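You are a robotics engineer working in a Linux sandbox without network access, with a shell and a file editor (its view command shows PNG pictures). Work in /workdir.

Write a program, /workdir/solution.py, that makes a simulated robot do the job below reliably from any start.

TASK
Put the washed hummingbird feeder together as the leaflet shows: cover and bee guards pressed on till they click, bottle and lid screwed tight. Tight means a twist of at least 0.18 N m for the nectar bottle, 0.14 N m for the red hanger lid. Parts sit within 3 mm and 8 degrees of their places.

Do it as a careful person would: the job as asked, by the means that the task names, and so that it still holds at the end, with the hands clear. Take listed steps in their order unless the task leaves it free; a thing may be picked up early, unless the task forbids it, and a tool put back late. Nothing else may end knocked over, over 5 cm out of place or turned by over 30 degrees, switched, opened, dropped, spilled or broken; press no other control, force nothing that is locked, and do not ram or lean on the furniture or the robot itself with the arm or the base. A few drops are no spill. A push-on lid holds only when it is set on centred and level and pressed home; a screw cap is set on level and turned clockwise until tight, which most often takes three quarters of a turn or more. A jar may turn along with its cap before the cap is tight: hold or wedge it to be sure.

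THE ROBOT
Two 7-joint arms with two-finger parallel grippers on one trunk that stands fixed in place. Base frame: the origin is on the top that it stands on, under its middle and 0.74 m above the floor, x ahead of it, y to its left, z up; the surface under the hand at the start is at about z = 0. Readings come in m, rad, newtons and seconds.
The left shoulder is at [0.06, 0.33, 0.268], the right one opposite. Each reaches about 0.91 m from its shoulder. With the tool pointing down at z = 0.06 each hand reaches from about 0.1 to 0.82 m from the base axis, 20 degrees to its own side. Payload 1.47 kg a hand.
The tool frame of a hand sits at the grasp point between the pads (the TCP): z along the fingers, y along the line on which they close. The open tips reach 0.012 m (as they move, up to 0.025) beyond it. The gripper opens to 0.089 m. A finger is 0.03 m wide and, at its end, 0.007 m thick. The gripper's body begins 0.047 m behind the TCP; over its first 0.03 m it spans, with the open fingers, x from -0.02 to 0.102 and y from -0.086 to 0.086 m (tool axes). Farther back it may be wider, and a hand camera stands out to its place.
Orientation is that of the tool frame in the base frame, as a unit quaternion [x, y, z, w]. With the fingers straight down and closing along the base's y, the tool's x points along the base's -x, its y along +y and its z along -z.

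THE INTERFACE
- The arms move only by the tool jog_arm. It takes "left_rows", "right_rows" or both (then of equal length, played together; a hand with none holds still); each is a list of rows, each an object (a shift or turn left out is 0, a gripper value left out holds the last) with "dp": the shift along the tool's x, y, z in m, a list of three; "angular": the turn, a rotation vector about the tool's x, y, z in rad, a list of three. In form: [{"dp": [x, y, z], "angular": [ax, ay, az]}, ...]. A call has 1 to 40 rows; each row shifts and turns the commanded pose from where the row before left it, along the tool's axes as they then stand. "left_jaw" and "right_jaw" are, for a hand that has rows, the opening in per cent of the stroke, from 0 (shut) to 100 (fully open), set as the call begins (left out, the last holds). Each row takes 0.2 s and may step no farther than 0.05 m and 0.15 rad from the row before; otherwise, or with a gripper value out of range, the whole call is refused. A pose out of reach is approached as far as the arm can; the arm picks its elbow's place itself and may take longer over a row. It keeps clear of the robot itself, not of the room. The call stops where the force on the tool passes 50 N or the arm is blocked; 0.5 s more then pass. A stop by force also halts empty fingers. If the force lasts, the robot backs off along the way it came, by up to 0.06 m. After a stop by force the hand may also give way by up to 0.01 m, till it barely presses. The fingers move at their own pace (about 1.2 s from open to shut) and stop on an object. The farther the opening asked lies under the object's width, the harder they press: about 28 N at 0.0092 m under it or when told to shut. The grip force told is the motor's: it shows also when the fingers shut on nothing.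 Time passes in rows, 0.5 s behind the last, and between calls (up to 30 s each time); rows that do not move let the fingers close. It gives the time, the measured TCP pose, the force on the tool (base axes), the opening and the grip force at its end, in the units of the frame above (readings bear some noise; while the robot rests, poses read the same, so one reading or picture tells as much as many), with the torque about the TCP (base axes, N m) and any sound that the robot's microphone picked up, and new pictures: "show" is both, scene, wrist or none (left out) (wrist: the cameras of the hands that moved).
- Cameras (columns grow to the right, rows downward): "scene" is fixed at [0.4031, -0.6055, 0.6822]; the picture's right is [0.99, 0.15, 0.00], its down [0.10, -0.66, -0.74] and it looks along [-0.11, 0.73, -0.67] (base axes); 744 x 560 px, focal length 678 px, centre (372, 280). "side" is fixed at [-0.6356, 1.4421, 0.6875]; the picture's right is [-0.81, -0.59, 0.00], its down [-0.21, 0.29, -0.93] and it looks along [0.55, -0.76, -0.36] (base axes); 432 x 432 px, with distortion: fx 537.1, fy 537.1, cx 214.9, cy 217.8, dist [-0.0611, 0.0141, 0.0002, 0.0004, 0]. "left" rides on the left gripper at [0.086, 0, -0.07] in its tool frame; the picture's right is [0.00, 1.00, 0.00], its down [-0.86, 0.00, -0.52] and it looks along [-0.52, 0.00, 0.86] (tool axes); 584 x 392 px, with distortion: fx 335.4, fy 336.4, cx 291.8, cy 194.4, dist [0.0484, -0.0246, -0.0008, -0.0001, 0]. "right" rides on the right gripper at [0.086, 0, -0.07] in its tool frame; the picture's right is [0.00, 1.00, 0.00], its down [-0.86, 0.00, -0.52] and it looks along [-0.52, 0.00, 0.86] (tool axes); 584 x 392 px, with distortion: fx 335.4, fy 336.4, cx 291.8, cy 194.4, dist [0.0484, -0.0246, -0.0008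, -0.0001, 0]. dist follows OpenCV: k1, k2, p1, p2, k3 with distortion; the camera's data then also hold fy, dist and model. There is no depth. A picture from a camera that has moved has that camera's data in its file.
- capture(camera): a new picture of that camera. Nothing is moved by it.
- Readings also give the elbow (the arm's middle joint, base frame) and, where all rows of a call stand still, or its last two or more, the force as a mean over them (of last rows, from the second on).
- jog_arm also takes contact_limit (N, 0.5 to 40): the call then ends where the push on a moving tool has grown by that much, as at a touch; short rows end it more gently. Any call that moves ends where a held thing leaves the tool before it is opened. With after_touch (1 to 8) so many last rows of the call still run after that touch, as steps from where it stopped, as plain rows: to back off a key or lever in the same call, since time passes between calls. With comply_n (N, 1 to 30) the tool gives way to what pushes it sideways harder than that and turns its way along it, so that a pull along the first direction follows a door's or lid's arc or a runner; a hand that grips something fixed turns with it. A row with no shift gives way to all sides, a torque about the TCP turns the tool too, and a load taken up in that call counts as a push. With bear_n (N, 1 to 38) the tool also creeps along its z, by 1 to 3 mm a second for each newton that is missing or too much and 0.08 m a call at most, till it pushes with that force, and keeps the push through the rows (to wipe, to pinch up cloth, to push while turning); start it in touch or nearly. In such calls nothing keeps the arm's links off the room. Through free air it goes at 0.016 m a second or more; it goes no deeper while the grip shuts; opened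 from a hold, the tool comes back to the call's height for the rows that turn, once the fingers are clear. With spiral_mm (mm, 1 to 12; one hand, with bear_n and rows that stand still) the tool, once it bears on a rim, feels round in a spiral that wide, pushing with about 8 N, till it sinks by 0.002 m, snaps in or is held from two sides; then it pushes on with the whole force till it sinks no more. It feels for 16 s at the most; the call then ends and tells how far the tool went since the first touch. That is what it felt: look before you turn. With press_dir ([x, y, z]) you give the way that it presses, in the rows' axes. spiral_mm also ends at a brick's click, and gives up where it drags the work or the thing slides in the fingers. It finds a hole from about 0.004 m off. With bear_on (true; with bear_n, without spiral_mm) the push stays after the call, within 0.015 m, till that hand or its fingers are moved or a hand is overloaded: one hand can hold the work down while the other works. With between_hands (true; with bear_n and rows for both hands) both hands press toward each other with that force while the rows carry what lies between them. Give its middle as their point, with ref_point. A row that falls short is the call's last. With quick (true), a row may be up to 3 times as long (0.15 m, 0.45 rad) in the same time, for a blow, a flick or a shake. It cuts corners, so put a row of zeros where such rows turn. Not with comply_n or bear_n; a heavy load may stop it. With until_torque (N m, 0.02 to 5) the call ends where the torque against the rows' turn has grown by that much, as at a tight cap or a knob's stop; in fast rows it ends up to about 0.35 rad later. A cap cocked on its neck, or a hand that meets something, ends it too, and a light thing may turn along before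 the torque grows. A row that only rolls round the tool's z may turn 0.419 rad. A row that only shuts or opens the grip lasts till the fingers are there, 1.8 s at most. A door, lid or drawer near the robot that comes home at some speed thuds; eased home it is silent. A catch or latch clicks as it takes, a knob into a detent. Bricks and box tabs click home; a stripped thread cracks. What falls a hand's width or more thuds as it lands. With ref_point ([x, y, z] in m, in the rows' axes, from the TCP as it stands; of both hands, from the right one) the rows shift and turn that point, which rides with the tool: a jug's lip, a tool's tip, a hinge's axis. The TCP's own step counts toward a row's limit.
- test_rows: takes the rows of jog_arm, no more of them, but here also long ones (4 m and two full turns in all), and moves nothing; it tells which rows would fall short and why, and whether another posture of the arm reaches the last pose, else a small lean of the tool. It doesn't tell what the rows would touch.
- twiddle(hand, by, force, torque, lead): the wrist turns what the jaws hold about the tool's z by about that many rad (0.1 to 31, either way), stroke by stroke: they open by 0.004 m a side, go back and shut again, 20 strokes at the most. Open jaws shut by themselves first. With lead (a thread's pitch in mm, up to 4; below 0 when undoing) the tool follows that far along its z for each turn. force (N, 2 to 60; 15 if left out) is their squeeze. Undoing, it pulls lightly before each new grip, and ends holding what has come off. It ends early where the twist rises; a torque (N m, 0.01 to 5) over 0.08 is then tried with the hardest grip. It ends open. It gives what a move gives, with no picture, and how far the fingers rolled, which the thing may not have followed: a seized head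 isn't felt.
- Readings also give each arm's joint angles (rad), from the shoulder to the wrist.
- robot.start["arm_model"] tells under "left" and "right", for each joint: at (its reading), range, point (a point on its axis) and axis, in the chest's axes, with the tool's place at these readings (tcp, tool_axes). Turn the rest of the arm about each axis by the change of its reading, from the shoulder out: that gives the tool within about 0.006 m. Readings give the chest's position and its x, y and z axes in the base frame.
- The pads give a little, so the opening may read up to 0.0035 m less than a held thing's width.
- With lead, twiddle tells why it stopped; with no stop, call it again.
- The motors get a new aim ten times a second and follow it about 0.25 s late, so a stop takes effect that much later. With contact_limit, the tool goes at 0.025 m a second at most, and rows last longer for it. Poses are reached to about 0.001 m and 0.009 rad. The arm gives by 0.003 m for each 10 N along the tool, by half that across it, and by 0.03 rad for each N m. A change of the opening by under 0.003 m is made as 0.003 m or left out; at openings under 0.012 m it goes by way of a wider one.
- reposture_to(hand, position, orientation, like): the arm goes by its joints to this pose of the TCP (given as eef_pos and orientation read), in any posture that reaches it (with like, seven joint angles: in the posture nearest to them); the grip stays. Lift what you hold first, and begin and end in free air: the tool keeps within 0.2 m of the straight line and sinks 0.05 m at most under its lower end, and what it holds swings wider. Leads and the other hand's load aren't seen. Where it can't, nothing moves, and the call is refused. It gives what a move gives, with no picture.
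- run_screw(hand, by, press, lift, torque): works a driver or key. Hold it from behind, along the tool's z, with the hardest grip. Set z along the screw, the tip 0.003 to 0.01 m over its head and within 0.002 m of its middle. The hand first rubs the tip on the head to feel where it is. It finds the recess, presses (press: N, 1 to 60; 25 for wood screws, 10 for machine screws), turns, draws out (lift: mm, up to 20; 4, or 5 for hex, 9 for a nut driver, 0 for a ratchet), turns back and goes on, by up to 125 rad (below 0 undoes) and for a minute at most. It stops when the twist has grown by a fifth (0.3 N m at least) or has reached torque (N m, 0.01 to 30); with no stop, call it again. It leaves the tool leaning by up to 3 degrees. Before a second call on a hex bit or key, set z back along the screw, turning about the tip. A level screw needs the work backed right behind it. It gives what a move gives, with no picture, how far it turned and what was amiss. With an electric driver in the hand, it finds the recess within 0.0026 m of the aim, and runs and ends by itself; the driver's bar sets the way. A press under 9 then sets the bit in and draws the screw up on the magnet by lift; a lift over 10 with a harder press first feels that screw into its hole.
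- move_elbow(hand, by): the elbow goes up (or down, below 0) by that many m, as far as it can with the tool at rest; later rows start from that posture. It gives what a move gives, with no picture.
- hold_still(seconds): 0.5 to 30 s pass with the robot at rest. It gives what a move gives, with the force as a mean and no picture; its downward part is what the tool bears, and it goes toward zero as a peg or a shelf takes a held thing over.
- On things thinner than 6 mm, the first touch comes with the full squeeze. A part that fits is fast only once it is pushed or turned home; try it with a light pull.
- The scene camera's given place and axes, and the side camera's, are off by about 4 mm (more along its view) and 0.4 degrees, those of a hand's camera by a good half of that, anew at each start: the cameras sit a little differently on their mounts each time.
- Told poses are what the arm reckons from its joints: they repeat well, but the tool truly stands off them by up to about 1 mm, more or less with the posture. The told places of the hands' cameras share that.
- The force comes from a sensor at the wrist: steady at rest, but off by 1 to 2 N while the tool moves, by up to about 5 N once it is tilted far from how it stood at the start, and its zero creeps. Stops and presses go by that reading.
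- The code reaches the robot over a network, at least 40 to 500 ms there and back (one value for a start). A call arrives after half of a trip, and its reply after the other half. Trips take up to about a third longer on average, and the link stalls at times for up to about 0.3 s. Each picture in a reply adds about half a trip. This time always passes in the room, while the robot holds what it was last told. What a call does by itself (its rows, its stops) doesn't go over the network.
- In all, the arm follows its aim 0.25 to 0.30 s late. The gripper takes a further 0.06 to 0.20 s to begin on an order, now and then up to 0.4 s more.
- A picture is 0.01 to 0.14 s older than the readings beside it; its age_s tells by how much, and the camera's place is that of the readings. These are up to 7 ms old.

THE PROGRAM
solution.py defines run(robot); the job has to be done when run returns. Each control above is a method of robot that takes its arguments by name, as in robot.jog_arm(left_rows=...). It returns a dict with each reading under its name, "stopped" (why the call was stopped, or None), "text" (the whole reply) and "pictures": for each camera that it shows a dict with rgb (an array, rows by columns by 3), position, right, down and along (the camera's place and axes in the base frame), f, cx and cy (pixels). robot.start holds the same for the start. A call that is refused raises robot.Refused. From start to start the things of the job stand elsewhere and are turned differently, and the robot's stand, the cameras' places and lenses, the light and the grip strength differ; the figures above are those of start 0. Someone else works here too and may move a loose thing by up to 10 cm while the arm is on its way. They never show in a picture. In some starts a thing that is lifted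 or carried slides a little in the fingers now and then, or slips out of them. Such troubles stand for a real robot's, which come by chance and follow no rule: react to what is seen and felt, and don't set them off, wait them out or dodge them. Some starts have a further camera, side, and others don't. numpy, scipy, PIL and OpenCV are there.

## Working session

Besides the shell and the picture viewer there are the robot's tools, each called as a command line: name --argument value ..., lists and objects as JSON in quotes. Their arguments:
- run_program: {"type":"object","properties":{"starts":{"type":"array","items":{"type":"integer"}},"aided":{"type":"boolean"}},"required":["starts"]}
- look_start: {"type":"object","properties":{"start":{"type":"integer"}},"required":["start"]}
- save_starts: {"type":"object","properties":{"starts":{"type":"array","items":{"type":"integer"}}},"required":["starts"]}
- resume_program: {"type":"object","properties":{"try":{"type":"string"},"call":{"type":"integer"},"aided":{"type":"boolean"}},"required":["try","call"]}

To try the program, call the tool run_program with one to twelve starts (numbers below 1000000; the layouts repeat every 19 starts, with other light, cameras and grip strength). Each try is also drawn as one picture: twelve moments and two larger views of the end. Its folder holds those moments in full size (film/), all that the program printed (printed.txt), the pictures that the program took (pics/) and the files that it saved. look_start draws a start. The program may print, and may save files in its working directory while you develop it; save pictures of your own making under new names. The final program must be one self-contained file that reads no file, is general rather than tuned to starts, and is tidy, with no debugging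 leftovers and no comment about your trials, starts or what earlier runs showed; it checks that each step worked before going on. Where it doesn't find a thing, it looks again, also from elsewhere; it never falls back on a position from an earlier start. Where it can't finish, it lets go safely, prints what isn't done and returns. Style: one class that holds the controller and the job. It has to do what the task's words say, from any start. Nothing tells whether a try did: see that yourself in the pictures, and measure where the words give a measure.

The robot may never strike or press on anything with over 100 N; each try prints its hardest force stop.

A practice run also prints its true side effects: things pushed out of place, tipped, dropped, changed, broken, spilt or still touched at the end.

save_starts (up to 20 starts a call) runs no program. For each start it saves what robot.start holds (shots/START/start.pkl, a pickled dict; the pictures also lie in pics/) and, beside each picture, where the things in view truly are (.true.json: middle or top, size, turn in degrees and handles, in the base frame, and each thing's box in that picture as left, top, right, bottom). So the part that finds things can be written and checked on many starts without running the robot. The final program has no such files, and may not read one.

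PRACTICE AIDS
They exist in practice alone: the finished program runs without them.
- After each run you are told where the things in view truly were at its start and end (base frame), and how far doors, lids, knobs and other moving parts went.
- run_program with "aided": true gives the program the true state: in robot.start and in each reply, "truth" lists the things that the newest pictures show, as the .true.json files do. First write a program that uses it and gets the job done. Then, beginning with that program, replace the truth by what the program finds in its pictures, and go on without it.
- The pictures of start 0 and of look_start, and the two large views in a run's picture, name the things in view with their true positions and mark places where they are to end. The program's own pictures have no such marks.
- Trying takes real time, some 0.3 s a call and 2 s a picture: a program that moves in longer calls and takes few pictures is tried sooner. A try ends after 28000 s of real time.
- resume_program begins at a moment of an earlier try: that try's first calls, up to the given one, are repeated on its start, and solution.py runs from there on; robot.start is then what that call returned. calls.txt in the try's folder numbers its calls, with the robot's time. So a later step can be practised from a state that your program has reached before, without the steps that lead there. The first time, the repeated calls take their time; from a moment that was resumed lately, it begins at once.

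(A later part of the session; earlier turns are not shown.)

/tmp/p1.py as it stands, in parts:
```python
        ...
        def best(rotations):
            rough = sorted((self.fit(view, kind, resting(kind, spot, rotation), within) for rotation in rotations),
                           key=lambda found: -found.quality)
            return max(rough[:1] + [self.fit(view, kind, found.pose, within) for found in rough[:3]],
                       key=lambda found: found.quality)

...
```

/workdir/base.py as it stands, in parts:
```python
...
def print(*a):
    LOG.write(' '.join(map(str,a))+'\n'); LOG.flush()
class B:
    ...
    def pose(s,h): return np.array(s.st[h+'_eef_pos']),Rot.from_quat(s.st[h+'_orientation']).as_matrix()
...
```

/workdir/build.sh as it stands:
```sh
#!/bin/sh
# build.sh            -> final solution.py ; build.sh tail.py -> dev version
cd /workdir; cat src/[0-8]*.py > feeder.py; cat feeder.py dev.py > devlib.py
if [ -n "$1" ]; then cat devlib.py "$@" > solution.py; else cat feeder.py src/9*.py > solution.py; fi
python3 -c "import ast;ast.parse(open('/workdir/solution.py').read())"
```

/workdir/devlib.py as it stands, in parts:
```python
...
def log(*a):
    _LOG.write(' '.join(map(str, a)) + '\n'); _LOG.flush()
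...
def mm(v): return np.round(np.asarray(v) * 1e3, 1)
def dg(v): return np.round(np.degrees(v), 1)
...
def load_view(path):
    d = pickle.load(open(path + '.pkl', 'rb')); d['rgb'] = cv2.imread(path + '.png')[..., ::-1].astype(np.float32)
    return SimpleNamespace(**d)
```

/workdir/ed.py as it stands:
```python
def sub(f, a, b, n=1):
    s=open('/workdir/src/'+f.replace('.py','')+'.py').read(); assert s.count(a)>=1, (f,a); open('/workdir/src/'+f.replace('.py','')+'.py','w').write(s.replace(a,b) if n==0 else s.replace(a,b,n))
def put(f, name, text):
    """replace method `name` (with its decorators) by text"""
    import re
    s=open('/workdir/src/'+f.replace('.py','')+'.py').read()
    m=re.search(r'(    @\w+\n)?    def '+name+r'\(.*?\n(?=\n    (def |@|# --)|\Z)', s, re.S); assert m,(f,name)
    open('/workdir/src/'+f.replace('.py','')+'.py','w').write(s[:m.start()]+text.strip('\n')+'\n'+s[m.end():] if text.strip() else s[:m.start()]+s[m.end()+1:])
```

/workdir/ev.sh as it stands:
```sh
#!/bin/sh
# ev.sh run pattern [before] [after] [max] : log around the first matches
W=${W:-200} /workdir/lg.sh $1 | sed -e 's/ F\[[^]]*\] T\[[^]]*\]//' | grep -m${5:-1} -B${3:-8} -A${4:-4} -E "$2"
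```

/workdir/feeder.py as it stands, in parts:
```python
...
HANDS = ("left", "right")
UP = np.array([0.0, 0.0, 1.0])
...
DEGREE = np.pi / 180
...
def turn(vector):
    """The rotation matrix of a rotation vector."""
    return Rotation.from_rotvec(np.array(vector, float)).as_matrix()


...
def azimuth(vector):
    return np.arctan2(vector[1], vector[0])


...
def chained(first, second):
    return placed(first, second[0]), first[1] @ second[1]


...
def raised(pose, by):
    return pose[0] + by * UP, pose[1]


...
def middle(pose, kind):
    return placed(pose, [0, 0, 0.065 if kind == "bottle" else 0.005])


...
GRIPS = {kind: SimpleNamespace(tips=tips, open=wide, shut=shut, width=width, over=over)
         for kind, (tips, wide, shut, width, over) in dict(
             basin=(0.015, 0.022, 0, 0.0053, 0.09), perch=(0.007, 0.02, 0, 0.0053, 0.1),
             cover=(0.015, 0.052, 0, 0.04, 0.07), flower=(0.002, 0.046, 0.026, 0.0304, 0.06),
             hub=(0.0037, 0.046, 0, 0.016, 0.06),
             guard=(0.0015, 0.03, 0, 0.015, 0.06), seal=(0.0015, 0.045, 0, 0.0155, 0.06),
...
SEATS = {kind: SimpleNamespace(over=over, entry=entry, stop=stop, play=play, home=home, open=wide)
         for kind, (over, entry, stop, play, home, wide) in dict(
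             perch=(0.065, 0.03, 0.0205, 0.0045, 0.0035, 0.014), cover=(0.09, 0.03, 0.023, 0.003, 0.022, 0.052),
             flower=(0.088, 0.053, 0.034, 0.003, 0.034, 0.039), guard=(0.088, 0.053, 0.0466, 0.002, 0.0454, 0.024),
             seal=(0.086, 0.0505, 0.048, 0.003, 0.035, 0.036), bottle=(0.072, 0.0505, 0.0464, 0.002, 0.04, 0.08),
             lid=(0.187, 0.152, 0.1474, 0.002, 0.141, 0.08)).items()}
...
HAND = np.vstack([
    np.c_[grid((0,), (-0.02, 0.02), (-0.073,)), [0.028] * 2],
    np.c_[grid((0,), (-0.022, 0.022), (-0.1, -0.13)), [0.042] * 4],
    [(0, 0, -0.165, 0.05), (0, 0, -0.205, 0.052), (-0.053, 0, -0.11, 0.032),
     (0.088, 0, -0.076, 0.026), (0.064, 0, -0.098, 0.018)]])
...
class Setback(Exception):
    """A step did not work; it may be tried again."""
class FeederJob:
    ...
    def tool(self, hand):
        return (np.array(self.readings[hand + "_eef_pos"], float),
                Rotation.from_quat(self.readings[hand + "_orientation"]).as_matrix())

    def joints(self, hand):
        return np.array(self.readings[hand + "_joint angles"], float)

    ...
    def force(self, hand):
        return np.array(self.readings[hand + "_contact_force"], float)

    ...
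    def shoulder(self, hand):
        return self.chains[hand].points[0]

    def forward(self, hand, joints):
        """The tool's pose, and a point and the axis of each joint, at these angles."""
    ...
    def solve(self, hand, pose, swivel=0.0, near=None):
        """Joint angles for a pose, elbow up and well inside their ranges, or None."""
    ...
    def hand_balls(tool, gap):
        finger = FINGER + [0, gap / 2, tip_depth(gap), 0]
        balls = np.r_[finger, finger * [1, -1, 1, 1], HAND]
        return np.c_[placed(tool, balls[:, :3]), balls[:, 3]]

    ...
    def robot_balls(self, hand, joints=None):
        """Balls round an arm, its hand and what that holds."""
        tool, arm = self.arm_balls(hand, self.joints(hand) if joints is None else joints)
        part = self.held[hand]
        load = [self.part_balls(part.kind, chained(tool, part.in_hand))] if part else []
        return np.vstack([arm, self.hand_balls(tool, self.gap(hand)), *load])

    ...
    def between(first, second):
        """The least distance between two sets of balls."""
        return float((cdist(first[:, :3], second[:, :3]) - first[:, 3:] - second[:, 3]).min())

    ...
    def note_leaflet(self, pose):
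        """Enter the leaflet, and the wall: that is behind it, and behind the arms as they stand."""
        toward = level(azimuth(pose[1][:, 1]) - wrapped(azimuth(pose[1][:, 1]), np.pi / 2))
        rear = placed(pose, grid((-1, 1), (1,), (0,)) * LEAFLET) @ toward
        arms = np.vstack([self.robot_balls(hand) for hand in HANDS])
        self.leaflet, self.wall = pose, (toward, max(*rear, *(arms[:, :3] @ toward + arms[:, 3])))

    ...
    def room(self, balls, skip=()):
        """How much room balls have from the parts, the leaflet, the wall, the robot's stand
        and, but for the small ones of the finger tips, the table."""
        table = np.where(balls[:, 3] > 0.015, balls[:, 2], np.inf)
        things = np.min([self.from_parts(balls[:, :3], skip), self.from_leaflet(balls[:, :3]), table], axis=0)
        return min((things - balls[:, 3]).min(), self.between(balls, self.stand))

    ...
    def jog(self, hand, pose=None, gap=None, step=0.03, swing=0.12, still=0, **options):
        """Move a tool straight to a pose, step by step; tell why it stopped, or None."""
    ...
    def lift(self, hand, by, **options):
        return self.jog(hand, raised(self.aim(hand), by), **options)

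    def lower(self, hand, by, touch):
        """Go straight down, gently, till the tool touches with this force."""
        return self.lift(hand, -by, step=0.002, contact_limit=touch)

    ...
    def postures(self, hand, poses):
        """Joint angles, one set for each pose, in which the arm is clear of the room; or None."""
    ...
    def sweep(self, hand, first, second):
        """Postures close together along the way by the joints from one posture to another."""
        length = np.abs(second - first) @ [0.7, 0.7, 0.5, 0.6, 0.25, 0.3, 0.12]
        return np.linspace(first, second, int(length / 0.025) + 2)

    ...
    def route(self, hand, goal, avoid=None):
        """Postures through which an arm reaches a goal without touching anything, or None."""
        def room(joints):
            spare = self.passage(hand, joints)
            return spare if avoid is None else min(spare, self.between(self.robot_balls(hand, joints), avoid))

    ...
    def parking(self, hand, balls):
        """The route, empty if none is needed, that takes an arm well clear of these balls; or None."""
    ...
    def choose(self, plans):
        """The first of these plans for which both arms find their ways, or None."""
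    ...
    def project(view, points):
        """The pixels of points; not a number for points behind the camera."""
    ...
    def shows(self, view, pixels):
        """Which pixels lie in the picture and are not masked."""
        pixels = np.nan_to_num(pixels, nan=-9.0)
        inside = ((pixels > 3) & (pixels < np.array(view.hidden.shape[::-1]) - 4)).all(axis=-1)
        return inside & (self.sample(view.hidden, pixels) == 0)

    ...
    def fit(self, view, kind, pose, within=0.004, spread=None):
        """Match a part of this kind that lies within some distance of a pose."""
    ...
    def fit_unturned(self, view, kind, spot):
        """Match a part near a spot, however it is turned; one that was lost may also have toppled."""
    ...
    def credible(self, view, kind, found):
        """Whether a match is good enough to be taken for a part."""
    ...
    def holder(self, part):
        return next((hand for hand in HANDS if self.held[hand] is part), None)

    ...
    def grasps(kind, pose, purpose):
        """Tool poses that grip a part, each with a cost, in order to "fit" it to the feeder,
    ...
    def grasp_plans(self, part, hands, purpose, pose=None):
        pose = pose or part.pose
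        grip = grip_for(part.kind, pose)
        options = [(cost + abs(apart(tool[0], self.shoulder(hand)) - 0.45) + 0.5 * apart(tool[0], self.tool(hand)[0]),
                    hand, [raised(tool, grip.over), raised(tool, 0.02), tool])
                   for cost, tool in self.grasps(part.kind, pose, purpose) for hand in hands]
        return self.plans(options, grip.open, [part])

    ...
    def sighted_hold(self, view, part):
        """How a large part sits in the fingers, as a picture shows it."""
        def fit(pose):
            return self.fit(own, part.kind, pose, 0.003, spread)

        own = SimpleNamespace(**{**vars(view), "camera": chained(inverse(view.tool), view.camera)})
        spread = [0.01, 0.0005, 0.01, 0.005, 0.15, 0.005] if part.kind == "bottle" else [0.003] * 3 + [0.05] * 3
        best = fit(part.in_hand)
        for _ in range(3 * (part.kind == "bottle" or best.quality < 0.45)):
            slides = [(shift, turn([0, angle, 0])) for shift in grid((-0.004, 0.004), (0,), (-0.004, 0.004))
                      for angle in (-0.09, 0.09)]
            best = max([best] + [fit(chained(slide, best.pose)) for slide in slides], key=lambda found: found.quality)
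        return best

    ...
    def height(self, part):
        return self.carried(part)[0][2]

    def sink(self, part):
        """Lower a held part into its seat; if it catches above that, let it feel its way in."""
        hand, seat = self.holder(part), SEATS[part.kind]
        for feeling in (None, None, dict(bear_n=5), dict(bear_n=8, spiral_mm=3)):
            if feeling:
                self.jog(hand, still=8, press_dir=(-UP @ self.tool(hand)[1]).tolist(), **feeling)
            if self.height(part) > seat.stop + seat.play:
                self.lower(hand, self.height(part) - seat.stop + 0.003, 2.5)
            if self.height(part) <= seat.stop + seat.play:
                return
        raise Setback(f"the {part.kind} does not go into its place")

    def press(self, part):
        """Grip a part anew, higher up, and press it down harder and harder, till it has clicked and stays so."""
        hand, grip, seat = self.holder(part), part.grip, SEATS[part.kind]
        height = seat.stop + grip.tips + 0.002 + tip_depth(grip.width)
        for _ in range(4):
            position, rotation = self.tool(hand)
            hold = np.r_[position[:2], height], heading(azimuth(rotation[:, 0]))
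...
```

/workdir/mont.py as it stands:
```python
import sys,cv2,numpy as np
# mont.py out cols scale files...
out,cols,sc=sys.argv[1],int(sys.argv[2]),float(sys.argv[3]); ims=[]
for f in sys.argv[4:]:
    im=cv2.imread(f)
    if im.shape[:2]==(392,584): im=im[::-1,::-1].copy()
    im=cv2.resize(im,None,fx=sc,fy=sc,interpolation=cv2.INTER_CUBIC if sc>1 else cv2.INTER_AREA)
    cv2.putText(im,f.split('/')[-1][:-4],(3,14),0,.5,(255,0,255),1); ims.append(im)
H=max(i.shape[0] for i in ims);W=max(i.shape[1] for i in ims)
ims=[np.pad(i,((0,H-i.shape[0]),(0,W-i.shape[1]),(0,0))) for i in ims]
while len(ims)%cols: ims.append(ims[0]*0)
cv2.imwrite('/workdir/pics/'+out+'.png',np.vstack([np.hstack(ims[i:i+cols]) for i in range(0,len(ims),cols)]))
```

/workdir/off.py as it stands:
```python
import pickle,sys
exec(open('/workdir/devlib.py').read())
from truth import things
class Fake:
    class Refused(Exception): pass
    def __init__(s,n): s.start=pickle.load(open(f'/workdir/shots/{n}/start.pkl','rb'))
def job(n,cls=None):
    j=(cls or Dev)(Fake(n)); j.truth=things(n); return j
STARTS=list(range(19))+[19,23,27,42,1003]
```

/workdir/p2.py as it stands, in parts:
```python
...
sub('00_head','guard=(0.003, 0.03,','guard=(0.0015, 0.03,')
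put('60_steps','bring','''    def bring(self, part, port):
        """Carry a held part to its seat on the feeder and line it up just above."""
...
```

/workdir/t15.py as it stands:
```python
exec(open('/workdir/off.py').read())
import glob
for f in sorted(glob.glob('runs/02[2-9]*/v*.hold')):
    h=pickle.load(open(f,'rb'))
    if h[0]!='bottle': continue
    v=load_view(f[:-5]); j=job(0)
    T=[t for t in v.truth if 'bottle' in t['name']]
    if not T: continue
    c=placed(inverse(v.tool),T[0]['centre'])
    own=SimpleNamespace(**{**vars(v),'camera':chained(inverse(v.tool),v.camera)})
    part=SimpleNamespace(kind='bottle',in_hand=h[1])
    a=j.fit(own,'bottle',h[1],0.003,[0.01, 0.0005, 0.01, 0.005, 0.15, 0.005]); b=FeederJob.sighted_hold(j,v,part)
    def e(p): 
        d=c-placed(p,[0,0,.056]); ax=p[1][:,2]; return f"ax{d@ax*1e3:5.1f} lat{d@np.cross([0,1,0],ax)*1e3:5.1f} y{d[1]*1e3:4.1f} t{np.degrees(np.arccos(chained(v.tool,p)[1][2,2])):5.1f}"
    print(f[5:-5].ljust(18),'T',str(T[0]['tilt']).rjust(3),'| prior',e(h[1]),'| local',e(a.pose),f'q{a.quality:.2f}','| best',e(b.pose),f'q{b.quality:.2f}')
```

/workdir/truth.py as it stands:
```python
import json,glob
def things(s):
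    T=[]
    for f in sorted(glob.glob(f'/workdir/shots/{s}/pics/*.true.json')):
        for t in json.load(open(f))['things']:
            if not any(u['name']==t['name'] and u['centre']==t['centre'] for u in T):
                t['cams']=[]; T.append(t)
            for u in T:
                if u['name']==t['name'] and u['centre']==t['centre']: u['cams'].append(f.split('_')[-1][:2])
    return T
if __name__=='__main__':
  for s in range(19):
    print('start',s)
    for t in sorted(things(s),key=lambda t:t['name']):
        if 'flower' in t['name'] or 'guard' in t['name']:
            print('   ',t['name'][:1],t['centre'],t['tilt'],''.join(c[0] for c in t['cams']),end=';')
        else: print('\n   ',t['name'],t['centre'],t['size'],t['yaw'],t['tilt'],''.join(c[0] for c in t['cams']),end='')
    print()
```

```bash
cd /workdir; python3 - <<'E'
from ed import *
sub('50_hold','''        best = fit(part.in_hand)
''','''        best = first = fit(part.in_hand)
''')
sub('50_hold','''            best = max([best] + [fit(chained(slide, best.pose)) for slide in slides], key=lambda found: found.quality)''',
'''            best = max([best] + [fit(chained(slide, best.pose)) for slide in slides],
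                       key=lambda found: found.quality - 25 * np.linalg.norm(found.pose[0] - first.pose[0]))''')
sub('00_head','bottle=(0.072, 0.0505, 0.0464, 0.002, 0.04, 0.08)','bottle=(0.072, 0.0515, 0.0473, 0.002, 0.04, 0.08)')
put('60_steps','sink','''
    def sink(self, part):
        """Lower a held part into its seat; if it catches above that, let it feel its way in."""
        hand, seat = self.holder(part), SEATS[part.kind]
        load = -self.force(hand)[2]
        for feeling in (None, None, dict(bear_n=5), dict(bear_n=8, spiral_mm=3)):
            if feeling:
                self.jog(hand, still=8, press_dir=(-UP @ self.tool(hand)[1]).tolist(), **feeling)
            if self.height(part) > seat.stop + seat.play:
                self.lower(hand, self.height(part) - seat.stop + 0.003, 2.5)
            if self.height(part) <= seat.stop + seat.play:
                return
        # If the feeder comes up with the part, that is in after all.
        self.lift(hand, 0.012, step=0.004, still=4)
        if -self.force(hand)[2] < load + 0.8:
            raise Setback(f"the {part.kind} does not go into its place")
        self.lower(hand, 0.016, 4)
''')
E
./build.sh xr.py; python3 t15.py | grep start102 | cut -c1-170; W=170 ./ev.sh 025_start18 "out of reach" 22 3 2 | tail -60
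```

```text
025_start102/v080  T  90 | prior ax  0.3 lat -0.3 y 0.0 t 90.0 | local ax -0.7 lat  0.1 y 0.0 t 91.3 q0.97 | best ax -0.8 lat  0.1 y 0.0 t 91.5 q0.98
025_start102/v081  T   1 | prior ax -1.2 lat  0.3 y-0.5 t  0.1 | local ax -0.3 lat -1.6 y-0.7 t  1.5 q0.70 | best ax -0.3 lat -1.6 y-0.7 t  1.5 q0.70
025_start102/v082  T   3 | prior ax -0.2 lat -1.3 y 0.2 t  0.2 | local ax  0.5 lat -3.6 y 0.3 t  1.5 q0.65 | best ax  0.7 lat -3.0 y 0.1 t  0.7 q0.72
025_start102/v083  T  88 | prior ax -5.5 lat -3.4 y-0.6 t 89.8 | local ax -4.7 lat  1.6 y-0.6 t 82.4 q0.58 | best ax -3.3 lat  0.6 y-0.6 t 90.5 q0.78
025_start102/v087  T 105 | prior ax -3.9 lat-12.4 y-0.4 t 90.0 | local ax -3.1 lat -9.0 y-0.4 t 92.4 q0.34 | best ax  0.4 lat -7.4 y-0.7 t 90.4 q0.43
025_start102/v088  T  10 | prior ax -0.6 lat -4.2 y 0.3 t  0.1 | local ax -2.6 lat -0.3 y-0.1 t  8.3 q0.74 | best ax -2.4 lat -0.5 y-0.1 t  9.0 q0.79
025_start102/v119  T  90 | prior ax -2.2 lat  0.8 y-0.4 t 89.8 | local ax -1.5 lat  0.7 y-0.6 t 92.5 q0.74 | best ax -0.5 lat -0.0 y-0.4 t 93.8 q0.85
025_start102/v123  T 109 | prior ax 16.8 lat-15.1 y-0.5 t 89.8 | local ax 10.1 lat-15.0 y-0.7 t 90.5 q0.48 | best ax 10.1 lat-15.0 y-0.7 t 90.5 q0.48
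025_start102/v124  T  30 | prior ax  0.5 lat -6.6 y-0.0 t  0.3 | local ax  2.4 lat-11.8 y 0.0 t 10.9 q0.37 | best ax  2.4 lat-11.8 y 0.0 t 10.9 q0.37
025_start102/v189  T  29 | prior ax -0.1 lat -6.8 y 0.8 t  0.1 | local ax  2.5 lat -9.2 y 0.6 t 11.1 q0.35 | best ax  2.5 lat -9.2 y 0.6 t 11.1 q0.35
025_start102/v296  T 118 | prior ax  0.1 lat -7.0 y 0.4 t 90.0 | local ax -1.5 lat  1.3 y 0.6 t 90.0 q0.11 | best ax  3.9 lat-10.3 y 0.2 t102.6 q0.36
025_start102/v300  T 105 | prior ax -3.3 lat-11.2 y-0.8 t 89.8 | local ax -1.4 lat -6.0 y-1.6 t 89.9 q0.38 | best ax -1.8 lat -5.4 y-1.9 t 89.1 q0.46
025_start102/v301  T  26 | prior ax -0.1 lat-10.0 y 0.9 t  0.2 | local ax -2.3 lat -8.5 y 0.3 t  7.9 q0.46 | best ax  2.6 lat-10.5 y 0.5 t 12.0 q0.62
025_start102/v402  T  93 | prior ax -6.8 lat -3.8 y 2.0 t 89.8 | local ax -7.3 lat -3.1 y 1.2 t 91.9 q0.57 | best ax -7.3 lat -3.1 y 1.2 t 91.9 q0.57
 hold guard [465.2 -81.7 59.8] r[-0.1 -0.1 0. ] true-own [-0.2 -0.3 0.2] yaw 9.0 tilt 0
245 t536 repo l [426.2 98.7 139.1] yaw-33 z[0. 0.1] gap14.9/27.9 q[ 0.52 0. 0.04 2.32 -0. 0.83 -0. ] 
246 t538 repo l [319.1 239.5 114.9] yaw-77 z[-0.3 0.2] gap14.9/27.9 q[ 0.34 -0.51 -0.01 2.87 -0.01 0.79 -1. ] 
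247 t540 l [319.3 239.3 115.4] yaw-78 z[-0. 0.2] gap14.9/28.4  v086
 inhand guard steady 0.17
 hold guard [319.3 239.2 88.2] r[ -0. 0.1 -89.8] true-own [-0.3 -0.2 -0.2] yaw -81.0 tilt 0
 feeder cover [328.1 198.6 22. ] r[ 0. 0. 12.5] true-own [-0.1 0.4 -0. ] yaw -32.0 tilt 0
248 t543 l [318.7 238.6 88.5] yaw-78 z[-0.1 0.1] gap14.9/27.7 
249 t545 {contact_limit: 2.5} l [318.9 238.8 73.6] yaw-78 z[-0. 0.2] gap14.9/27.4 ["stopped in row 9 (left hand) touch]
250 t546 {jaw: 27.0} l [318.9 238.8 73.5] yaw-78 z[-0.1 0.1] gap23.5/0.1 
251 t547 l [318.8 238.7 87.8] yaw-78 z[-0. 0.2] gap23.5/0.0 
252 t549 l [319.1 238.8 81.2] yaw-78 z[-0.1 0.1] gap23.5/0.0 
253 t550 l [319. 238.8 75. ] yaw-78 z[ 0.3 -0.2] gap23.5/0.0 
254 t551 {jaw: 0.0} l [318.9 238.8 75. ] yaw-78 z[ 0.3 -0.2] gap14.9/27.9 
255 t554 {bear_n: 18} l [320.7 238.4 73.7] yaw-78 z[ 0.4 -0.3] gap14.9/28.0 [heard: snap]
256 t556 {jaw: 27.0} l [320.3 238.5 73.8] yaw-78 z[ 0.3 -0.2] gap23.5/0.0 
257 t557 {jaw: 27.0} l [320.3 238.5 73.9] yaw-78 z[ 0.3 -0.2] gap23.5/0.1 
258 t558 l [319.3 238.9 136.7] yaw-78 z[ 0.4 -0.3] gap23.5/0.0 
 attach guard [319.2 238.6 45.4] r[ 0. 0. -89.8] true-own [ 0.8 -0.6 0.6] yaw -81.0 tilt 0
259 t560 {jaw: 100.0} l [319.5 238.8 137.1] yaw-78 z[ 0.3 -0.2] gap88.8/0.1 
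260 t562 l [319.5 238.8 137.1] yaw-78 z[ 0.3 -0.2] gap88.8/0.0  v087
 feeder cover [329.4 197.8 22. ] r[ 0. 0. 12.4] true-own [-0.4 0.2 -0. ] yaw -32.0 tilt 0
## Setback in placing guard 3 of 4: the guard is out of reach
261 t565 repo r [ 476. -672.1 348. ] yaw-4 z[-0.1 -0.2] gap88.8/0.1 q[-0.69 0.22 0. 1.42 -0. 1.5 -0.61] 
262 t568 repo r [ 490.7 -479.3 216.7] yaw-2 z[0.1 0.1] gap88.8/0.1 q[-0.48 -0.03 0.14 2.11 0.01 1.06 -0.3 ] 
263 t569 repo r [ 368.7 -322.7 86.7] yaw-0 z[ 0.1 -0.3] gap88.8/0.1 q[ 0.02 -0.29 0.01 2.8 -0.01 0.63 0.04] 
--
303 t645 r [ 180.9 -548.5 325. ] yaw-61 z[-0.1 0.1] gap88.8/0.0  v098 v099
305 t649 repo r [ 229.5 -627. 356.7] yaw-60 z[ 14.2 -24.9] gap88.8/0.1 q[-1.02 -0.9 -0.02 2.57 -0.03 0.94 0.03] 
306 t650 r [ 229.5 -626.9 356.3] yaw-60 z[ 14.2 -24.9] gap88.8/0.1  v100 v101
308 t656 repo r [ 662.8 -375.3 355.4] yaw-4 z[28.6 -2.1] gap88.8/0.1 q[-0.14 0.04 0.07 1.83 -0. 0.75 0. ] 
309 t658 r [ 662.8 -373.1 355.6] yaw-4 z[28.6 -2.1] gap88.8/0.0  v102 v103
311 t664 repo r [ 365.6 -623.6 360.8] yaw-44 z[ 10.1 -11.1] gap88.8/0.1 q[-0.78 -0.4 0.02 2.13 -0.01 1.14 0.01] 
312 t666 repo r [ 86.1 -566.2 325.2] yaw-84 z[0.2 0. ] gap88.8/0.0 q[-1.46 -0.84 0. 2.43 0. 1.55 0. ] 
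313 t667 r [ 86.2 -566.2 325.2] yaw-84 z[0.2 0. ] gap88.8/0.0  v104 v105
315 t672 repo l [447.9 430.2 320.3] yaw1 z[14.1 4. ] gap88.8/0.1 q[-0.25 -0.47 -0. 2.3 -0.01 1.05 -0.24] 
316 t674 repo l [456. 92.5 356. ] yaw-31 z[ 24.5 -14.4] gap88.8/0.0 q[ 0.52 -0.44 0.02 2.3 0. 0.76 0. ] 
317 t675 l [456.1 93. 355.8] yaw-31 z[ 24.5 -14.4] gap88.8/0.0  v106 v107
319 t681 repo r [ 308.2 -659.4 356.1] yaw-53 z[ 9. -12.] gap88.8/0.1 q[-0.93 -0.44 0. 2.18 0. 1.14 -0. ] 
320 t683 repo r [ 600.9 -548.2 355.6] yaw-22 z[ 26.5 -10.8] gap88.8/0.0 q[-0.42 -0.03 0.04 1.91 -0. 0.74 -0. ] 
321 t685 r [ 601.8 -548.9 355.4] yaw-22 z[ 26.6 -10.9] gap88.8/0.1  v108 v109
323 t691 repo r [316.4 -38.3 475.3] yaw25 z[28.6 14.5] gap88.8/0.0 q[ 0.57 -0.69 0.26 2.13 -0.03 1.12 0.4 ] 
324 t695 repo r [ -44.6 -153.7 456.2] yaw59 z[20.9 34.6] gap88.8/0.1 q[ 2.27 -1.03 0.34 2.31 -0.49 1.7 1.34] 
325 t696 repo r [ -44.2 -153.5 336.1] yaw59 z[21.3 34.6] gap88.8/0.0 q[ 2.09 -1.29 0.52 2.7 -0.25 1.44 1.29] 
326 t698 r [ -44.2 -153.6 336.3] yaw59 z[21.2 34.6] gap88.8/0.1  v110 v111
328 t704 repo r [ 42.9 -83.4 336.2] yaw-266 z[-2.6 40.5] gap88.8/0.0 q[ 0.51 -1.09 0.19 2.63 -2.26 -1.21 1.99] 
329 t706 r [ 43. -83.5 336.2] yaw-266 z[-2.7 40.5] gap88.8/0.0  v112
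 FORGET seal [410.7 194.2 0. ] r[0. 0. 0.]
 FORGET seal [334.9 126.2 0. ] r[0. 0. 0.]
## Setback in placing guard 4 of 4: the guard is out of reach
## Setback in placing guard 4 of 4: the guard is out of reach
330 t710 repo r [255.1 -36.4 534.7] yaw45 z[40.1 40.9] gap88.8/0.0 q[ 0.35 -1.13 0.12 2.66 -1.5 -0.39 1.31] 
331 t712 repo r [ 395.4 -276.6 542.5] yaw-5 z[56.1 -6.6] gap88.8/0.1 q[ 0.11 -1.19 0.07 2.67 -0.73 0.36 0.64] 
```

```bash
cd /workdir; python3 - <<'E'
from ed import *
sub('50_hold','''            best = max([best] + [fit(chained(slide, best.pose)) for slide in slides],
                       key=lambda found: found.quality - 25 * np.linalg.norm(found.pose[0] - first.pose[0]))
        return best''','''            best = max([best] + [fit(chained(slide, best.pose)) for slide in slides], key=lambda found: found.quality)
        return best if best.quality > first.quality + 0.12 else first''')
E
./build.sh xr.py; grep -E "survey|leaflet " runs/025_start18/log.txt | cut -c1-140; cat kin.sh; cat t_kin.py | head -80; python3 mont.py a 2 1 runs/025_start18/v002.png runs/025_start18/v112.png; ls shots/18/pics
```

```text
leaflet [720.   -0.4   0. ] r[ -0.  -0. -90.] (array([ 1., -0.,  0.]), np.float64(0.8257701091148679))
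   survey trust0.90 blur7 cover [ 235.4 -162.2    0. ] r[0. 0. 0.] true-own [-0.4  0.2  0. ] yaw -1.0 tilt 0
   survey trust0.95 blur7 lid [ 469.9 -346.2    0. ] r[0. 0. 0.] true-own [-1.9  0.2  0. ] yaw -109.0 tilt 0
   survey trust0.78 blur6 basin [287.  286.4   0. ] r[0. 0. 0.] true-own [ 0.  -1.4  0. ] yaw -115.0 tilt 0
   survey trust0.93 blur5 bottle [ 506.  -194.3   28. ] r[  8.2 -89.7   8.2] true-own [-0.9 -1.6 -0. ] yaw 10.0 tilt 90
   survey trust0.95 blur7 flower [511.8 -72.8   0. ] r[  0.   0. -32.] true-own [ 0.2 -0.2  0. ] yaw -86.0 tilt 0
   survey trust0.94 blur7 flower [338.5 -14.4   0. ] r[ 0.   0.  72.4] true-own [-1.5  1.4  0. ] yaw 19.0 tilt 0
   survey trust0.94 blur7 flower [252.9  41.3   0. ] r[0.  0.  1.8] true-own [-0.9  0.7  0. ] yaw 19.0 tilt 0
   survey trust0.95 blur6 flower [541.7  88.7   0. ] r[ 0.   0.  51.3] true-own [-0.7 -0.7  0. ] yaw 141.0 tilt 0
   survey trust0.95 blur7 guard [464.6 -81.1   0. ] r[0.  0.  2.2] true-own [ 0.4 -0.9  0. ] yaw 9.0 tilt 0
   survey trust0.90 blur6 perch [509.3 363.    0. ] r[0. 0. 0.] true-own [-0.3 -2.  -1. ] yaw -124.0 tilt 0
   survey trust0.94 blur4 guard [454.7 205.6   0. ] r[ 0.   0.  -1.8] true-own [0.3 0.4 0. ] yaw 49.0 tilt 0
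   survey trust0.91 blur7 guard [ 369.  -322.2    0. ] r[0. 0. 7.] true-own [-2.   0.2  0. ] yaw -80.0 tilt 0
   survey trust0.69 blur6 guard [  84.5 -243.     0. ] r[ 0.   0.  -0.7] true-own [-0.5 -2.   0. ] yaw -125.0 tilt 0
   survey trust0.75 blur7 seal [ 336.1 -138.4    0. ] r[0. 0. 0.] true-own [-0.1  1.4  0. ] yaw 178.0 tilt 0
   survey trust0.64 blur7 flower [ 486.9 -190.9    0. ] r[ 0.  0. 53.] true-own [ 25.1 117.9   0. ] yaw -86.0 tilt 0
cd /workdir; ./build.sh xb.py; (timeout 550 python3 t_kin.py 0 1 2 3 4 5 6 7 8 > /tmp/a.txt 2>&1 & timeout 550 python3 t_kin.py 9 10 11 12 13 14 15 16 17 18 > /tmp/b.txt 2>&1; wait); cat /tmp/a.txt /tmp/b.txt | sed 's/<The feeder is put together.>/OK/; s/<Not done.*/FAIL/'
exec(open('/workdir/off.py').read())
AX={}
def bottle_yaw(n):
    j=job(n); best=None
    for c in('left','right','scene'):
        v=j.view(j.readings['pictures'][c],c if c in HANDS else None); m=j.fit_unturned(v,'bottle',np.array(j.true('bottle')[0]['centre']))
        if best is None or m.quality*m.seen>best.quality*best.seen: best=m
    return best.pose
class K(FeederJob):
    def __init__(s,robot,n,shift=None):
        super().__init__(robot); s.n=n; s.out=[]; s.hops=0; s.worst=(1,''); s.where=''
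    def setq(s,h,q):
        p,R=s.forward(h,q)[0]; s.readings[h+'_eef_pos']=p; s.readings[h+'_orientation']=Rotation.from_matrix(R).as_quat(); s.readings[h+'_joint angles']=q
    def note(s,h):
        b=s.robot_balls(h); o=s.between(b,s.robot_balls(HANDS[h=='left'])); w=(s.from_leaflet(b[:,:3])-b[:,3]).min(); st=s.between(b[3:],s.stand)
        for v,t in((o-.02,'other'),(w+(s.hops<1),'leaf'),(st,'stand')):
            if v<s.worst[0]: s.worst=(round(float(v),3),t,s.where)
    def swing(s,h,q):
        for a in s.sweep(h,s.joints(h),q): s.setq(h,a); s.note(h)
        s.hops+=1
    def jog(s,h,pose=None,gap=None,**o):
        if gap is not None: s.readings[h+'_finger_gap']=max(gap,s.width if gap<.027 and s.width and not(gap in(.02,.022,.014,.024)) else 0)
        if pose is not None:
            q=s.solve(h,pose,near=s.joints(h))
            if q is None: s.out.append(f'JOGFAIL({s.where})'); return
            s.setq(h,q); s.note(h)
    width=0
    def roll(s,h,a,step,**o):
        q=s.joints(h); q[6]+=a*np.sign(s.forward(h,q)[2][6]@s.tool(h)[1][:,2])
        if abs(q[6])>3.0: s.out.append('J7!')
        s.swing(h,q); s.hops-=1; return 'x'
    def look(s,h,pose=None,**o): s.jog(h,pose); return SimpleNamespace(tool=s.tool(h))
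    open_look=look
    def survey(s):
        d=job(s.n); T=[t for t in d.truth if t['name']=='leaflet'][0]; s.note_leaflet((np.r_[T['centre'][:2],0],turn(T['yaw']*DEGREE*UP))); s.parts=[]
        for k in COUNT:
            for t in d.true(k): s.parts.append(SimpleNamespace(number=next(s.numbers),kind=k,pose=bottle_yaw(s.n) if k=='bottle' else d.true_pose(t),fitted=False,blur=0,trust=1,in_hand=None,tight=False,awkward=False))
        if os.environ.get('TOP'):
            rng=np.random.default_rng(s.n)
            for p in s.parts:
                if p.kind in RIGHTING and rng.random()<.6: p.pose=resting(p.kind,p.pose[0],tipped(rng.uniform(0,6.28),rng.choice(RESTS[p.kind][1:])*DEGREE))
        s.tabletop+=[p.pose[0] for p in s.parts]+list(placed(s.leaflet, grid((-1, 1), (0,), (0,)) * LEAFLET))
        if len(s.parts)!=14: s.out.append(f'only{len(s.parts)}')
        for spot in ((.3,.1,0),(.7,0,0),(.4,-.3,0),(.1,.2,0)):
            if s.from_leaflet(np.array([spot]))[0]>0 and s.peer(np.array(spot)) is None: s.out.append(f'nopeer{spot}')
    def search(s,done,near): return done()
    def forget(s,p): pass
    def measure(s,v,p): s.width=grip_for(p.kind,p.pose).width; s.where=p.kind
    def measure_feeder(s,v): return True
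    def is_seated(s,v,p): return True
    def take_hold(s,*a): pass
    def check_hold(s,*a): return True
    def fit(s,v,k,pose,*a): return SimpleNamespace(pose=pose,quality=1,seen=1)
    def spokes(s,v,pose): return pose
    def press(s,*a): return True
    def sink(s,part): s.lift(s.holder(part),SEATS[part.kind].stop-s.height(part))
    def screw_in(s,h,k): s.roll(h,4.4,0); s.roll(h,-4.4,0); s.lift(h,SCREWS[k.kind].palm-s.tool(h)[0][2])
    def tighten(s,*a): pass
    def pick(s,part,hands,direct):
        r=super().pick(part,hands,direct)
        if r:
            h=s.holder(part); t=dg(np.arccos(-s.tool(h)[1][2,2]))
            s.out.append(f"{part.kind[:2]}{h[0].upper()}"+('' if direct=='fit' else f'[{direct[0]}{t:.0f}]'))
        return r
    def put_down(s,part,*a):
        p=s.carried(part)[0]; super().put_down(part,*a); s.out.append(f'>{dg(np.arccos(part.pose[1][2,2].clip(-1,1))):.0f}' if part.kind in RIGHTING else '>')
    def report(s,t): s.out.append('<'+t+'>')
for n in map(int,sys.argv[1:] or range(19)):
    t0=time.time(); k=K(Fake(n),n); k.run(); print(n,f'{time.time()-t0:.0f}s hops{k.hops}',k.worst,' '.join(k.out),flush=True)
000_left.json
000_left.png
000_left.true.json
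000_right.json
000_right.png
000_right.true.json
000_scene.json
000_scene.png
000_scene.true.json
000_side.json
000_side.png
000_side.true.json
```

View /workdir/pics/a.png

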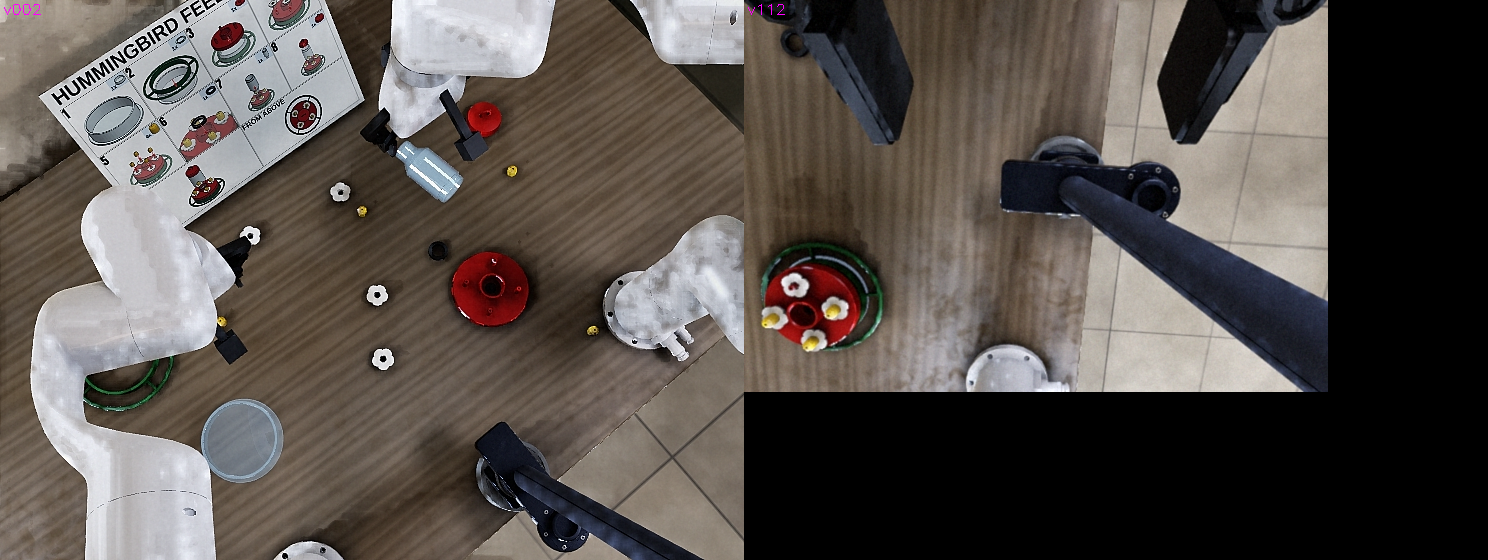

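```bash
cd /workdir; cat > t16.py <<'E'
exec(open('/workdir/off.py').read())
j=job(18); j.note_leaflet((np.array([.72,0,0]),turn(-90*DEGREE*UP)))
print(j.shoulder('left'),j.shoulder('right'))
for xy in ((84,-245),(84.5,-243),(82,-247),(88,-243)):
    p=SimpleNamespace(kind='guard',pose=(np.r_[np.array(xy)*1e-3,0],np.eye(3)),fitted=False); j.parts=[p]
    t0=time.time(); P=list(j.grasp_plans(p,HANDS,'move'))
    print(xy,len(P),[(q.hand[0],int(dg(azimuth(-q.poses[-1][1][:,1])-np.pi/2)),int(dg(np.arccos(-q.poses[-1][1][2,2])))) for q in P], bool(j.choose(iter(P))), round(time.time()-t0,1))
g=GRIPS['guard']; p.pose=(np.array([.084,-.245,0]),np.eye(3))
for cost,tool in j.grasps('guard',p.pose,'move'):
    poses=[raised(tool,g.over),raised(tool,.02),tool]
    hs=[j.hand_balls(q,g.open) for q in poses]
    r=min(j.room(b,[p]) for b in hs); st=min(j.between(b[-len(HAND):],j.stand) for b in hs)
    if r>0: 
        sol=[sum(j.solve(h,tool,sw) is not None for sw in (0,.5,-.5,1,-1,1.5,-1.5)) for h in HANDS]
        if sum(sol): print(int(dg(azimuth(-tool[1][:,1])-np.pi/2)),int(dg(np.arccos(-tool[1][2,2]))),mm(r),mm(st),sol,[bool(j.postures(h,poses)) for h in HANDS])
E
python3 t16.py; head -3 runs/025_start18/log.txt | cut -c1-200
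```

```text
[0.06   0.33   0.2679] [ 0.0602 -0.33    0.2679]
(84, -245) 2 [('l', -120, 55), ('l', -135, 55)] True 0.4
(84.5, -243) 3 [('l', -120, 55), ('l', -135, 55), ('l', -150, 55)] True 0.4
(82, -247) 1 [('l', -120, 55)] True 0.3
(88, -243) 5 [('l', -120, 55), ('l', -135, 55), ('l', -150, 55), ('l', -165, 55), ('l', -180, 55)] True 0.5
-135 55 1.4 24.7 [6, 2] [True, False]
-120 45 2.2 2.8 [6, 2] [True, True]
-120 55 5.4 26.5 [5, 2] [True, False]
-105 45 2.7 2.7 [6, 2] [False, True]
-105 55 10.1 27.0 [5, 2] [False, False]
-90 45 1.9 2.8 [7, 2] [True, True]
-90 55 5.0 9.7 [6, 2] [False, False]
-75 55 1.2 3.1 [6, 1] [False, False]
   view v001
   view v002
   view v003
```

```bash
cd /workdir; cat > t16.py <<'E'
exec(open('/workdir/off.py').read())
j=job(18); j.note_leaflet((np.array([.72,0,0]),turn(-90*DEGREE*UP)))
def setq(h,q):
    q=np.array(q,float); p,R=j.forward(h,q)[0]; j.readings[h+'_eef_pos']=p; j.readings[h+'_orientation']=Rotation.from_matrix(R).as_quat(); j.readings[h+'_joint angles']=q
def part(k,x,y,z=0,f=False,R=np.eye(3)): return SimpleNamespace(kind=k,pose=(np.array([x,y,z])*1e-3,R),fitted=f,number=next(j.numbers))
p=part('guard',84.5,-243)
j.parts=[p,part('basin',329,198,0,1),part('perch',329,198,3.5,1),part('cover',329,198,22,1),part('seal',336,-138),part('lid',470,-346),part('guard',369,-322)]
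setq('left',[ 0.34,-0.55,-0.01,2.83,-0.01,0.85,-1. ])
import re
L=open('runs/025_start18/log.txt').read(); L=L[:L.index('out of reach')]
q=re.findall(r' r \[.*q\[(.*?)\]',L)[-1]; print(q); setq('right',np.array(q.split(),float))
P=list(j.grasp_plans(p,HANDS,'move')); print(len(P))
for plan in P:
    r=j.route(plan.hand,plan.postures[0]); print(plan.hand,np.round(plan.postures[0],2),r is not None)
    if r:
        stops=[j.joints('left'),*r,*plan.postures]
        way=[q for leg in zip(stops,stops[1:]) for q in j.sweep('left',*leg)[::-2]]
        b=np.vstack([j.robot_balls('left',q) for q in way]); print(j.parking('right',b))
        own=j.robot_balls('right'); print(j.between(own[3:],b),j.between(own[:3],b))
E
python3 t16.py; grep -n "FORGET\|measure guard" runs/025_start18/log.txt | head -20 | cut -c1-150
```

```text
-1.04  0.47  0.    0.74 -0.    1.93 -0.92
37:   FORGET guard [ 367.7 -321.8    0. ] r[ 0.  0. -0.]
38:   FORGET seal [ 336.7 -136.7    0. ] r[0. 0. 0.]
67:   FORGET bottle [281.  221.8  28. ] r[-96.  -47.2 -96. ]
70:   FORGET seal [ 360.2 -714.9    0. ] r[0. 0. 0.]
207:   FORGET seal [259.3  49.4   0. ] r[0. 0. 0.]
373:   measure guard [454.8 206.1   0. ] r[0.  0.  3.4] true-own [ 0.2 -0.1  0. ] yaw 49.0 tilt 0
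411:   FORGET flower [ 486.9 -190.9    0. ] r[ 0.  0. 53.]
412:   measure guard [464.9 -81.9   0. ] r[0.  0.  2.7] true-own [ 0.1 -0.1  0. ] yaw 9.0 tilt 0
454:   measure guard [ 367.7 -322.1    0. ] r[  0.    0.  -23.2] true-own [-0.7  0.1  0. ] yaw -80.0 tilt 0
551:   FORGET seal [410.7 194.2   0. ] r[0. 0. 0.]
552:   FORGET seal [334.9 126.2   0. ] r[0. 0. 0.]
599:   FORGET guard [354.8 280.7   0. ] r[ 0.   0.  -0.9]
600:   FORGET guard [408.7 244.5   0. ] r[ 0.   0.  -0.6]
601:   FORGET seal [335.5 125.6   0. ] r[0. 0. 0.]
622:   FORGET bottle [ 523.2 -817.8   28. ] r[ -0.3 -90.   -0.3]
773:   FORGET seal [410.9 193.8   0. ] r[0. 0. 0.]
791:   FORGET seal [507.2 789.5   0. ] r[0. 0. 0.]
797:   FORGET seal [343.3 745.5   0. ] r[0. 0. 0.]
833:   FORGET seal [742.4 724.7   0. ] r[0. 0. 0.]
842:   FORGET seal [335.9 127.5   0. ] r[0. 0. 0.]Traceback (most recent call last):
  File "/workdir/t16.py", line 12, in <module>
    P=list(j.grasp_plans(p,HANDS,'move')); print(len(P))
  File "<string>", line 619, in plans
  File "<string>", line 619, in <genexpr>
  File "<string>", line 446, in room
  File "<string>", line 433, in from_parts
ValueError: The truth value of an array with more than one element is ambiguous. Use a.any() or a.all()
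```

```bash
cd /workdir; sed -i 's/SimpleNamespace(kind=k,pose=\(.*\),fitted=f,number=next(j.numbers))/SimpleNamespace(number=next(j.numbers),kind=k,pose=\1,fitted=f)/' t16.py; python3 t16.py
```

```text
-1.04  0.47  0.    0.74 -0.    1.93 -0.92
3
left [ 1.39  0.35  0.    2.22  1.95  0.61 -2.48] True
[array([-2.0948, -0.5097,  0.    ,  2.3101, -0.0001,  1.3412, -0.46  ])]
0.3028684678938462 0.011878310883761022
left [ 1.29  0.42  0.    2.13  1.58  0.8  -2.38] True
[array([-2.0948, -0.5097,  0.    ,  2.3101, -0.0001,  1.3412, -0.46  ])]
0.30386890587059473 0.009325872829243128
left [ 1.23  0.52  0.    1.97  1.29  1.   -2.34] True
[array([-2.0948, -0.5097,  0.    ,  2.3101, -0.0001,  1.3412, -0.46  ])]
0.30152849124746894 0.0053344562374974085
```

```bash
cd /workdir; cat > t17.py <<'E'
exec(open('/workdir/off.py').read())
j=job(18); j.missed['guard']=0
for n in range(2,113):
    v=load_view(f'runs/025_start18/v{n:03d}'); c=np.array([.084,-.245,0])
    if j.shows(v,j.project(v,c+[0,0,.007])):
        f=j.fit_unturned(v,'guard',c); print(n,v.hand,mm(np.linalg.norm(v.camera[0]-c)),mm(middle(f.pose,'guard')),dg(np.arccos(f.pose[1][2,2])),round(f.quality,2),j.credible(v,'guard',f))
E
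python3 t17.py
```

```text
Traceback (most recent call last):
  File "/workdir/t17.py", line 5, in <module>
    if j.shows(v,j.project(v,c+[0,0,.007])):
       ~~~~~~~^^^^^^^^^^^^^^^^^^^^^^^^^^^^^
  File "<string>", line 709, in shows
  File "<string>", line 703, in sample
RuntimeError: input and output rank must be > 0
```

```bash
cd /workdir; sed -i 's/j.project(v,c+\[0,0,.007\])):/j.project(v,[c+[0,0,.007]]))[0]:/' t17.py; python3 t17.py
```

```text
2 None 1170.0 [  86.7 -256.6    5. ] 0.0 0.85 True
6 None 1170.0 [  86.8 -256.8    5. ] 0.0 0.8 True
8 None 1170.0 [  86.8 -256.6    5. ] 0.0 0.8 True
9 right 534.2 [  84.  -243.8    5. ] 0.0 1.0 True
10 None 1170.0 [  84.3 -245.     5. ] 0.0 0.0 False
12 None 1170.0 [  84.7 -245.3    5. ] 0.0 0.0 False
14 None 1170.0 [  86.8 -256.7    5. ] 0.0 0.85 True
15 right 473.3 [  85.1 -246.9    5. ] 0.0 0.0 False
16 None 1170.0 [  86.8 -256.6    5. ] nan 0.75 True
17 right 475.2 [  84.5 -243.     5. ] 0.0 0.75 True
18 None 1170.0 [  86.8 -256.6    5. ] 0.0 0.85 True
20 None 1170.0 [  86.8 -256.8    5. ] 0.0 0.85 True
21 left 570.8 [  84.1 -247.     5. ] 0.0 1.0 True
22 None 1170.0 [  86.8 -256.8    5. ] 0.0 0.8 True
24 None 1170.0 [  86.8 -256.8    5. ] 0.0 0.85 True
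26 None 1170.0 [  86.8 -256.8    5. ] 0.0 0.85 True
39 left 278.9 [  84.2 -244.9    5. ] nan 0.88 True
40 left 308.1 [  84.3 -244.6    5. ] 0.0 1.0 True
95 None 1170.0 [  86.7 -256.6    5. ] nan 0.8 True
96 right 479.6 [  84.  -244.1    5. ] 0.0 0.95 True
97 None 1170.0 [  86.8 -256.7    5. ] 0.0 0.8 True
98 right 567.1 [  83.  -245.5    7.6] 90.0 0.7 True
99 None 1170.0 [  86.8 -256.8    5. ] 0.0 0.8 True
101 None 1170.0 [  86.8 -256.9    5. ] nan 0.8 True
103 None 1170.0 [  86.8 -256.8    5. ] 0.0 0.8 True
104 right 570.0 [  82.1 -244.2    5. ] 0.0 0.0 False
105 None 1170.0 [  86.8 -256.8    5. ] 0.0 0.8 True
107 None 1170.0 [  86.8 -256.8    5. ] nan 0.85 True
109 None 1170.0 [  86.9 -256.8    5. ] 0.0 0.85 True
111 None 1170.0 [  86.8 -256.7    5. ] 0.0 0.85 True/workdir/t17.py:6: RuntimeWarning: invalid value encountered in arccos
  f=j.fit_unturned(v,'guard',c); print(n,v.hand,mm(np.linalg.norm(v.camera[0]-c)),mm(middle(f.pose,'guard')),dg(np.arccos(f.pose[1][2,2])),round(f.quality,2),j.credible(v,'guard',f))
```

```bash
cd /workdir; sed -i "s/p=part('guard',84.5,-243)/p=part('guard',84.3,-244.6)/; s/part('guard',369,-322)\]/part('guard',369,-322),part('bottle',506,-194,28,0,turn(np.radians([8.2,-89.7,8.2])))]/" t16.py; python3 t16.py; diff <(sed -n '/def plans/,/def travel/p' runs/025_start18/solution.py) <(sed -n '/def plans/,/def travel/p' solution.py); grep -n "def forget" -A3 xr.py; grep -n "guard" runs/025_start18/log.txt | sed -n 1,12p | cut -c1-140
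```

```text
-1.04  0.47  0.    0.74 -0.    1.93 -0.92
2
left [ 1.39  0.36  0.    2.21  1.95  0.61 -2.48] True
[array([-2.0948, -0.5097,  0.    ,  2.3101, -0.0001,  1.3412, -0.46  ])]
0.3018815350829816 0.010627839408356373
left [ 1.3   0.42  0.    2.12  1.58  0.8  -2.38] True
[array([-2.0948, -0.5097,  0.    ,  2.3101, -0.0001,  1.3412, -0.46  ])]
0.3029355624363742 0.008175640340151318
29:    def forget(self, part):
30-        log('   FORGET', part.kind, pp(part.pose)); super().forget(part)
31-    def survey(self):
32-        super().survey(); log('leaflet', pp(self.leaflet), self.wall)
37:   FORGET guard [ 367.7 -321.8    0. ] r[ 0.  0. -0.]
93:   survey trust0.95 blur7 guard [464.6 -81.1   0. ] r[0.  0.  2.2] true-own [ 0.4 -0.9  0. ] yaw 9.0 tilt 0
95:   survey trust0.94 blur4 guard [454.7 205.6   0. ] r[ 0.   0.  -1.8] true-own [0.3 0.4 0. ] yaw 49.0 tilt 0
96:   survey trust0.91 blur7 guard [ 369.  -322.2    0. ] r[0. 0. 7.] true-own [-2.   0.2  0. ] yaw -80.0 tilt 0
97:   survey trust0.69 blur6 guard [  84.5 -243.     0. ] r[ 0.   0.  -0.7] true-own [-0.5 -2.   0. ] yaw -125.0 tilt 0
373:   measure guard [454.8 206.1   0. ] r[0.  0.  3.4] true-own [ 0.2 -0.1  0. ] yaw 49.0 tilt 0
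384:   inhand guard steady 0.56
385:   hold guard [454.5 206.4  60.7] r[-0.1 -0.  -1.1] true-own [-0.5 -0.4  0.3] yaw 49.0 tilt 0
389:   inhand guard steady 0.05
390:   hold guard [366.6 209.3  87.7] r[ -0.1  -0.1 -90.6] true-own [-0.6 -0.3  0.3] yaw -41.0 tilt 0
403:   attach guard [366.7 208.9  45.4] r[ -0.  -0. -91.] true-own [ 1.3 -0.9  0.6] yaw -41.0 tilt 0
412:   measure guard [464.9 -81.9   0. ] r[0.  0.  2.7] true-own [ 0.1 -0.1  0. ] yaw 9.0 tilt 0
```

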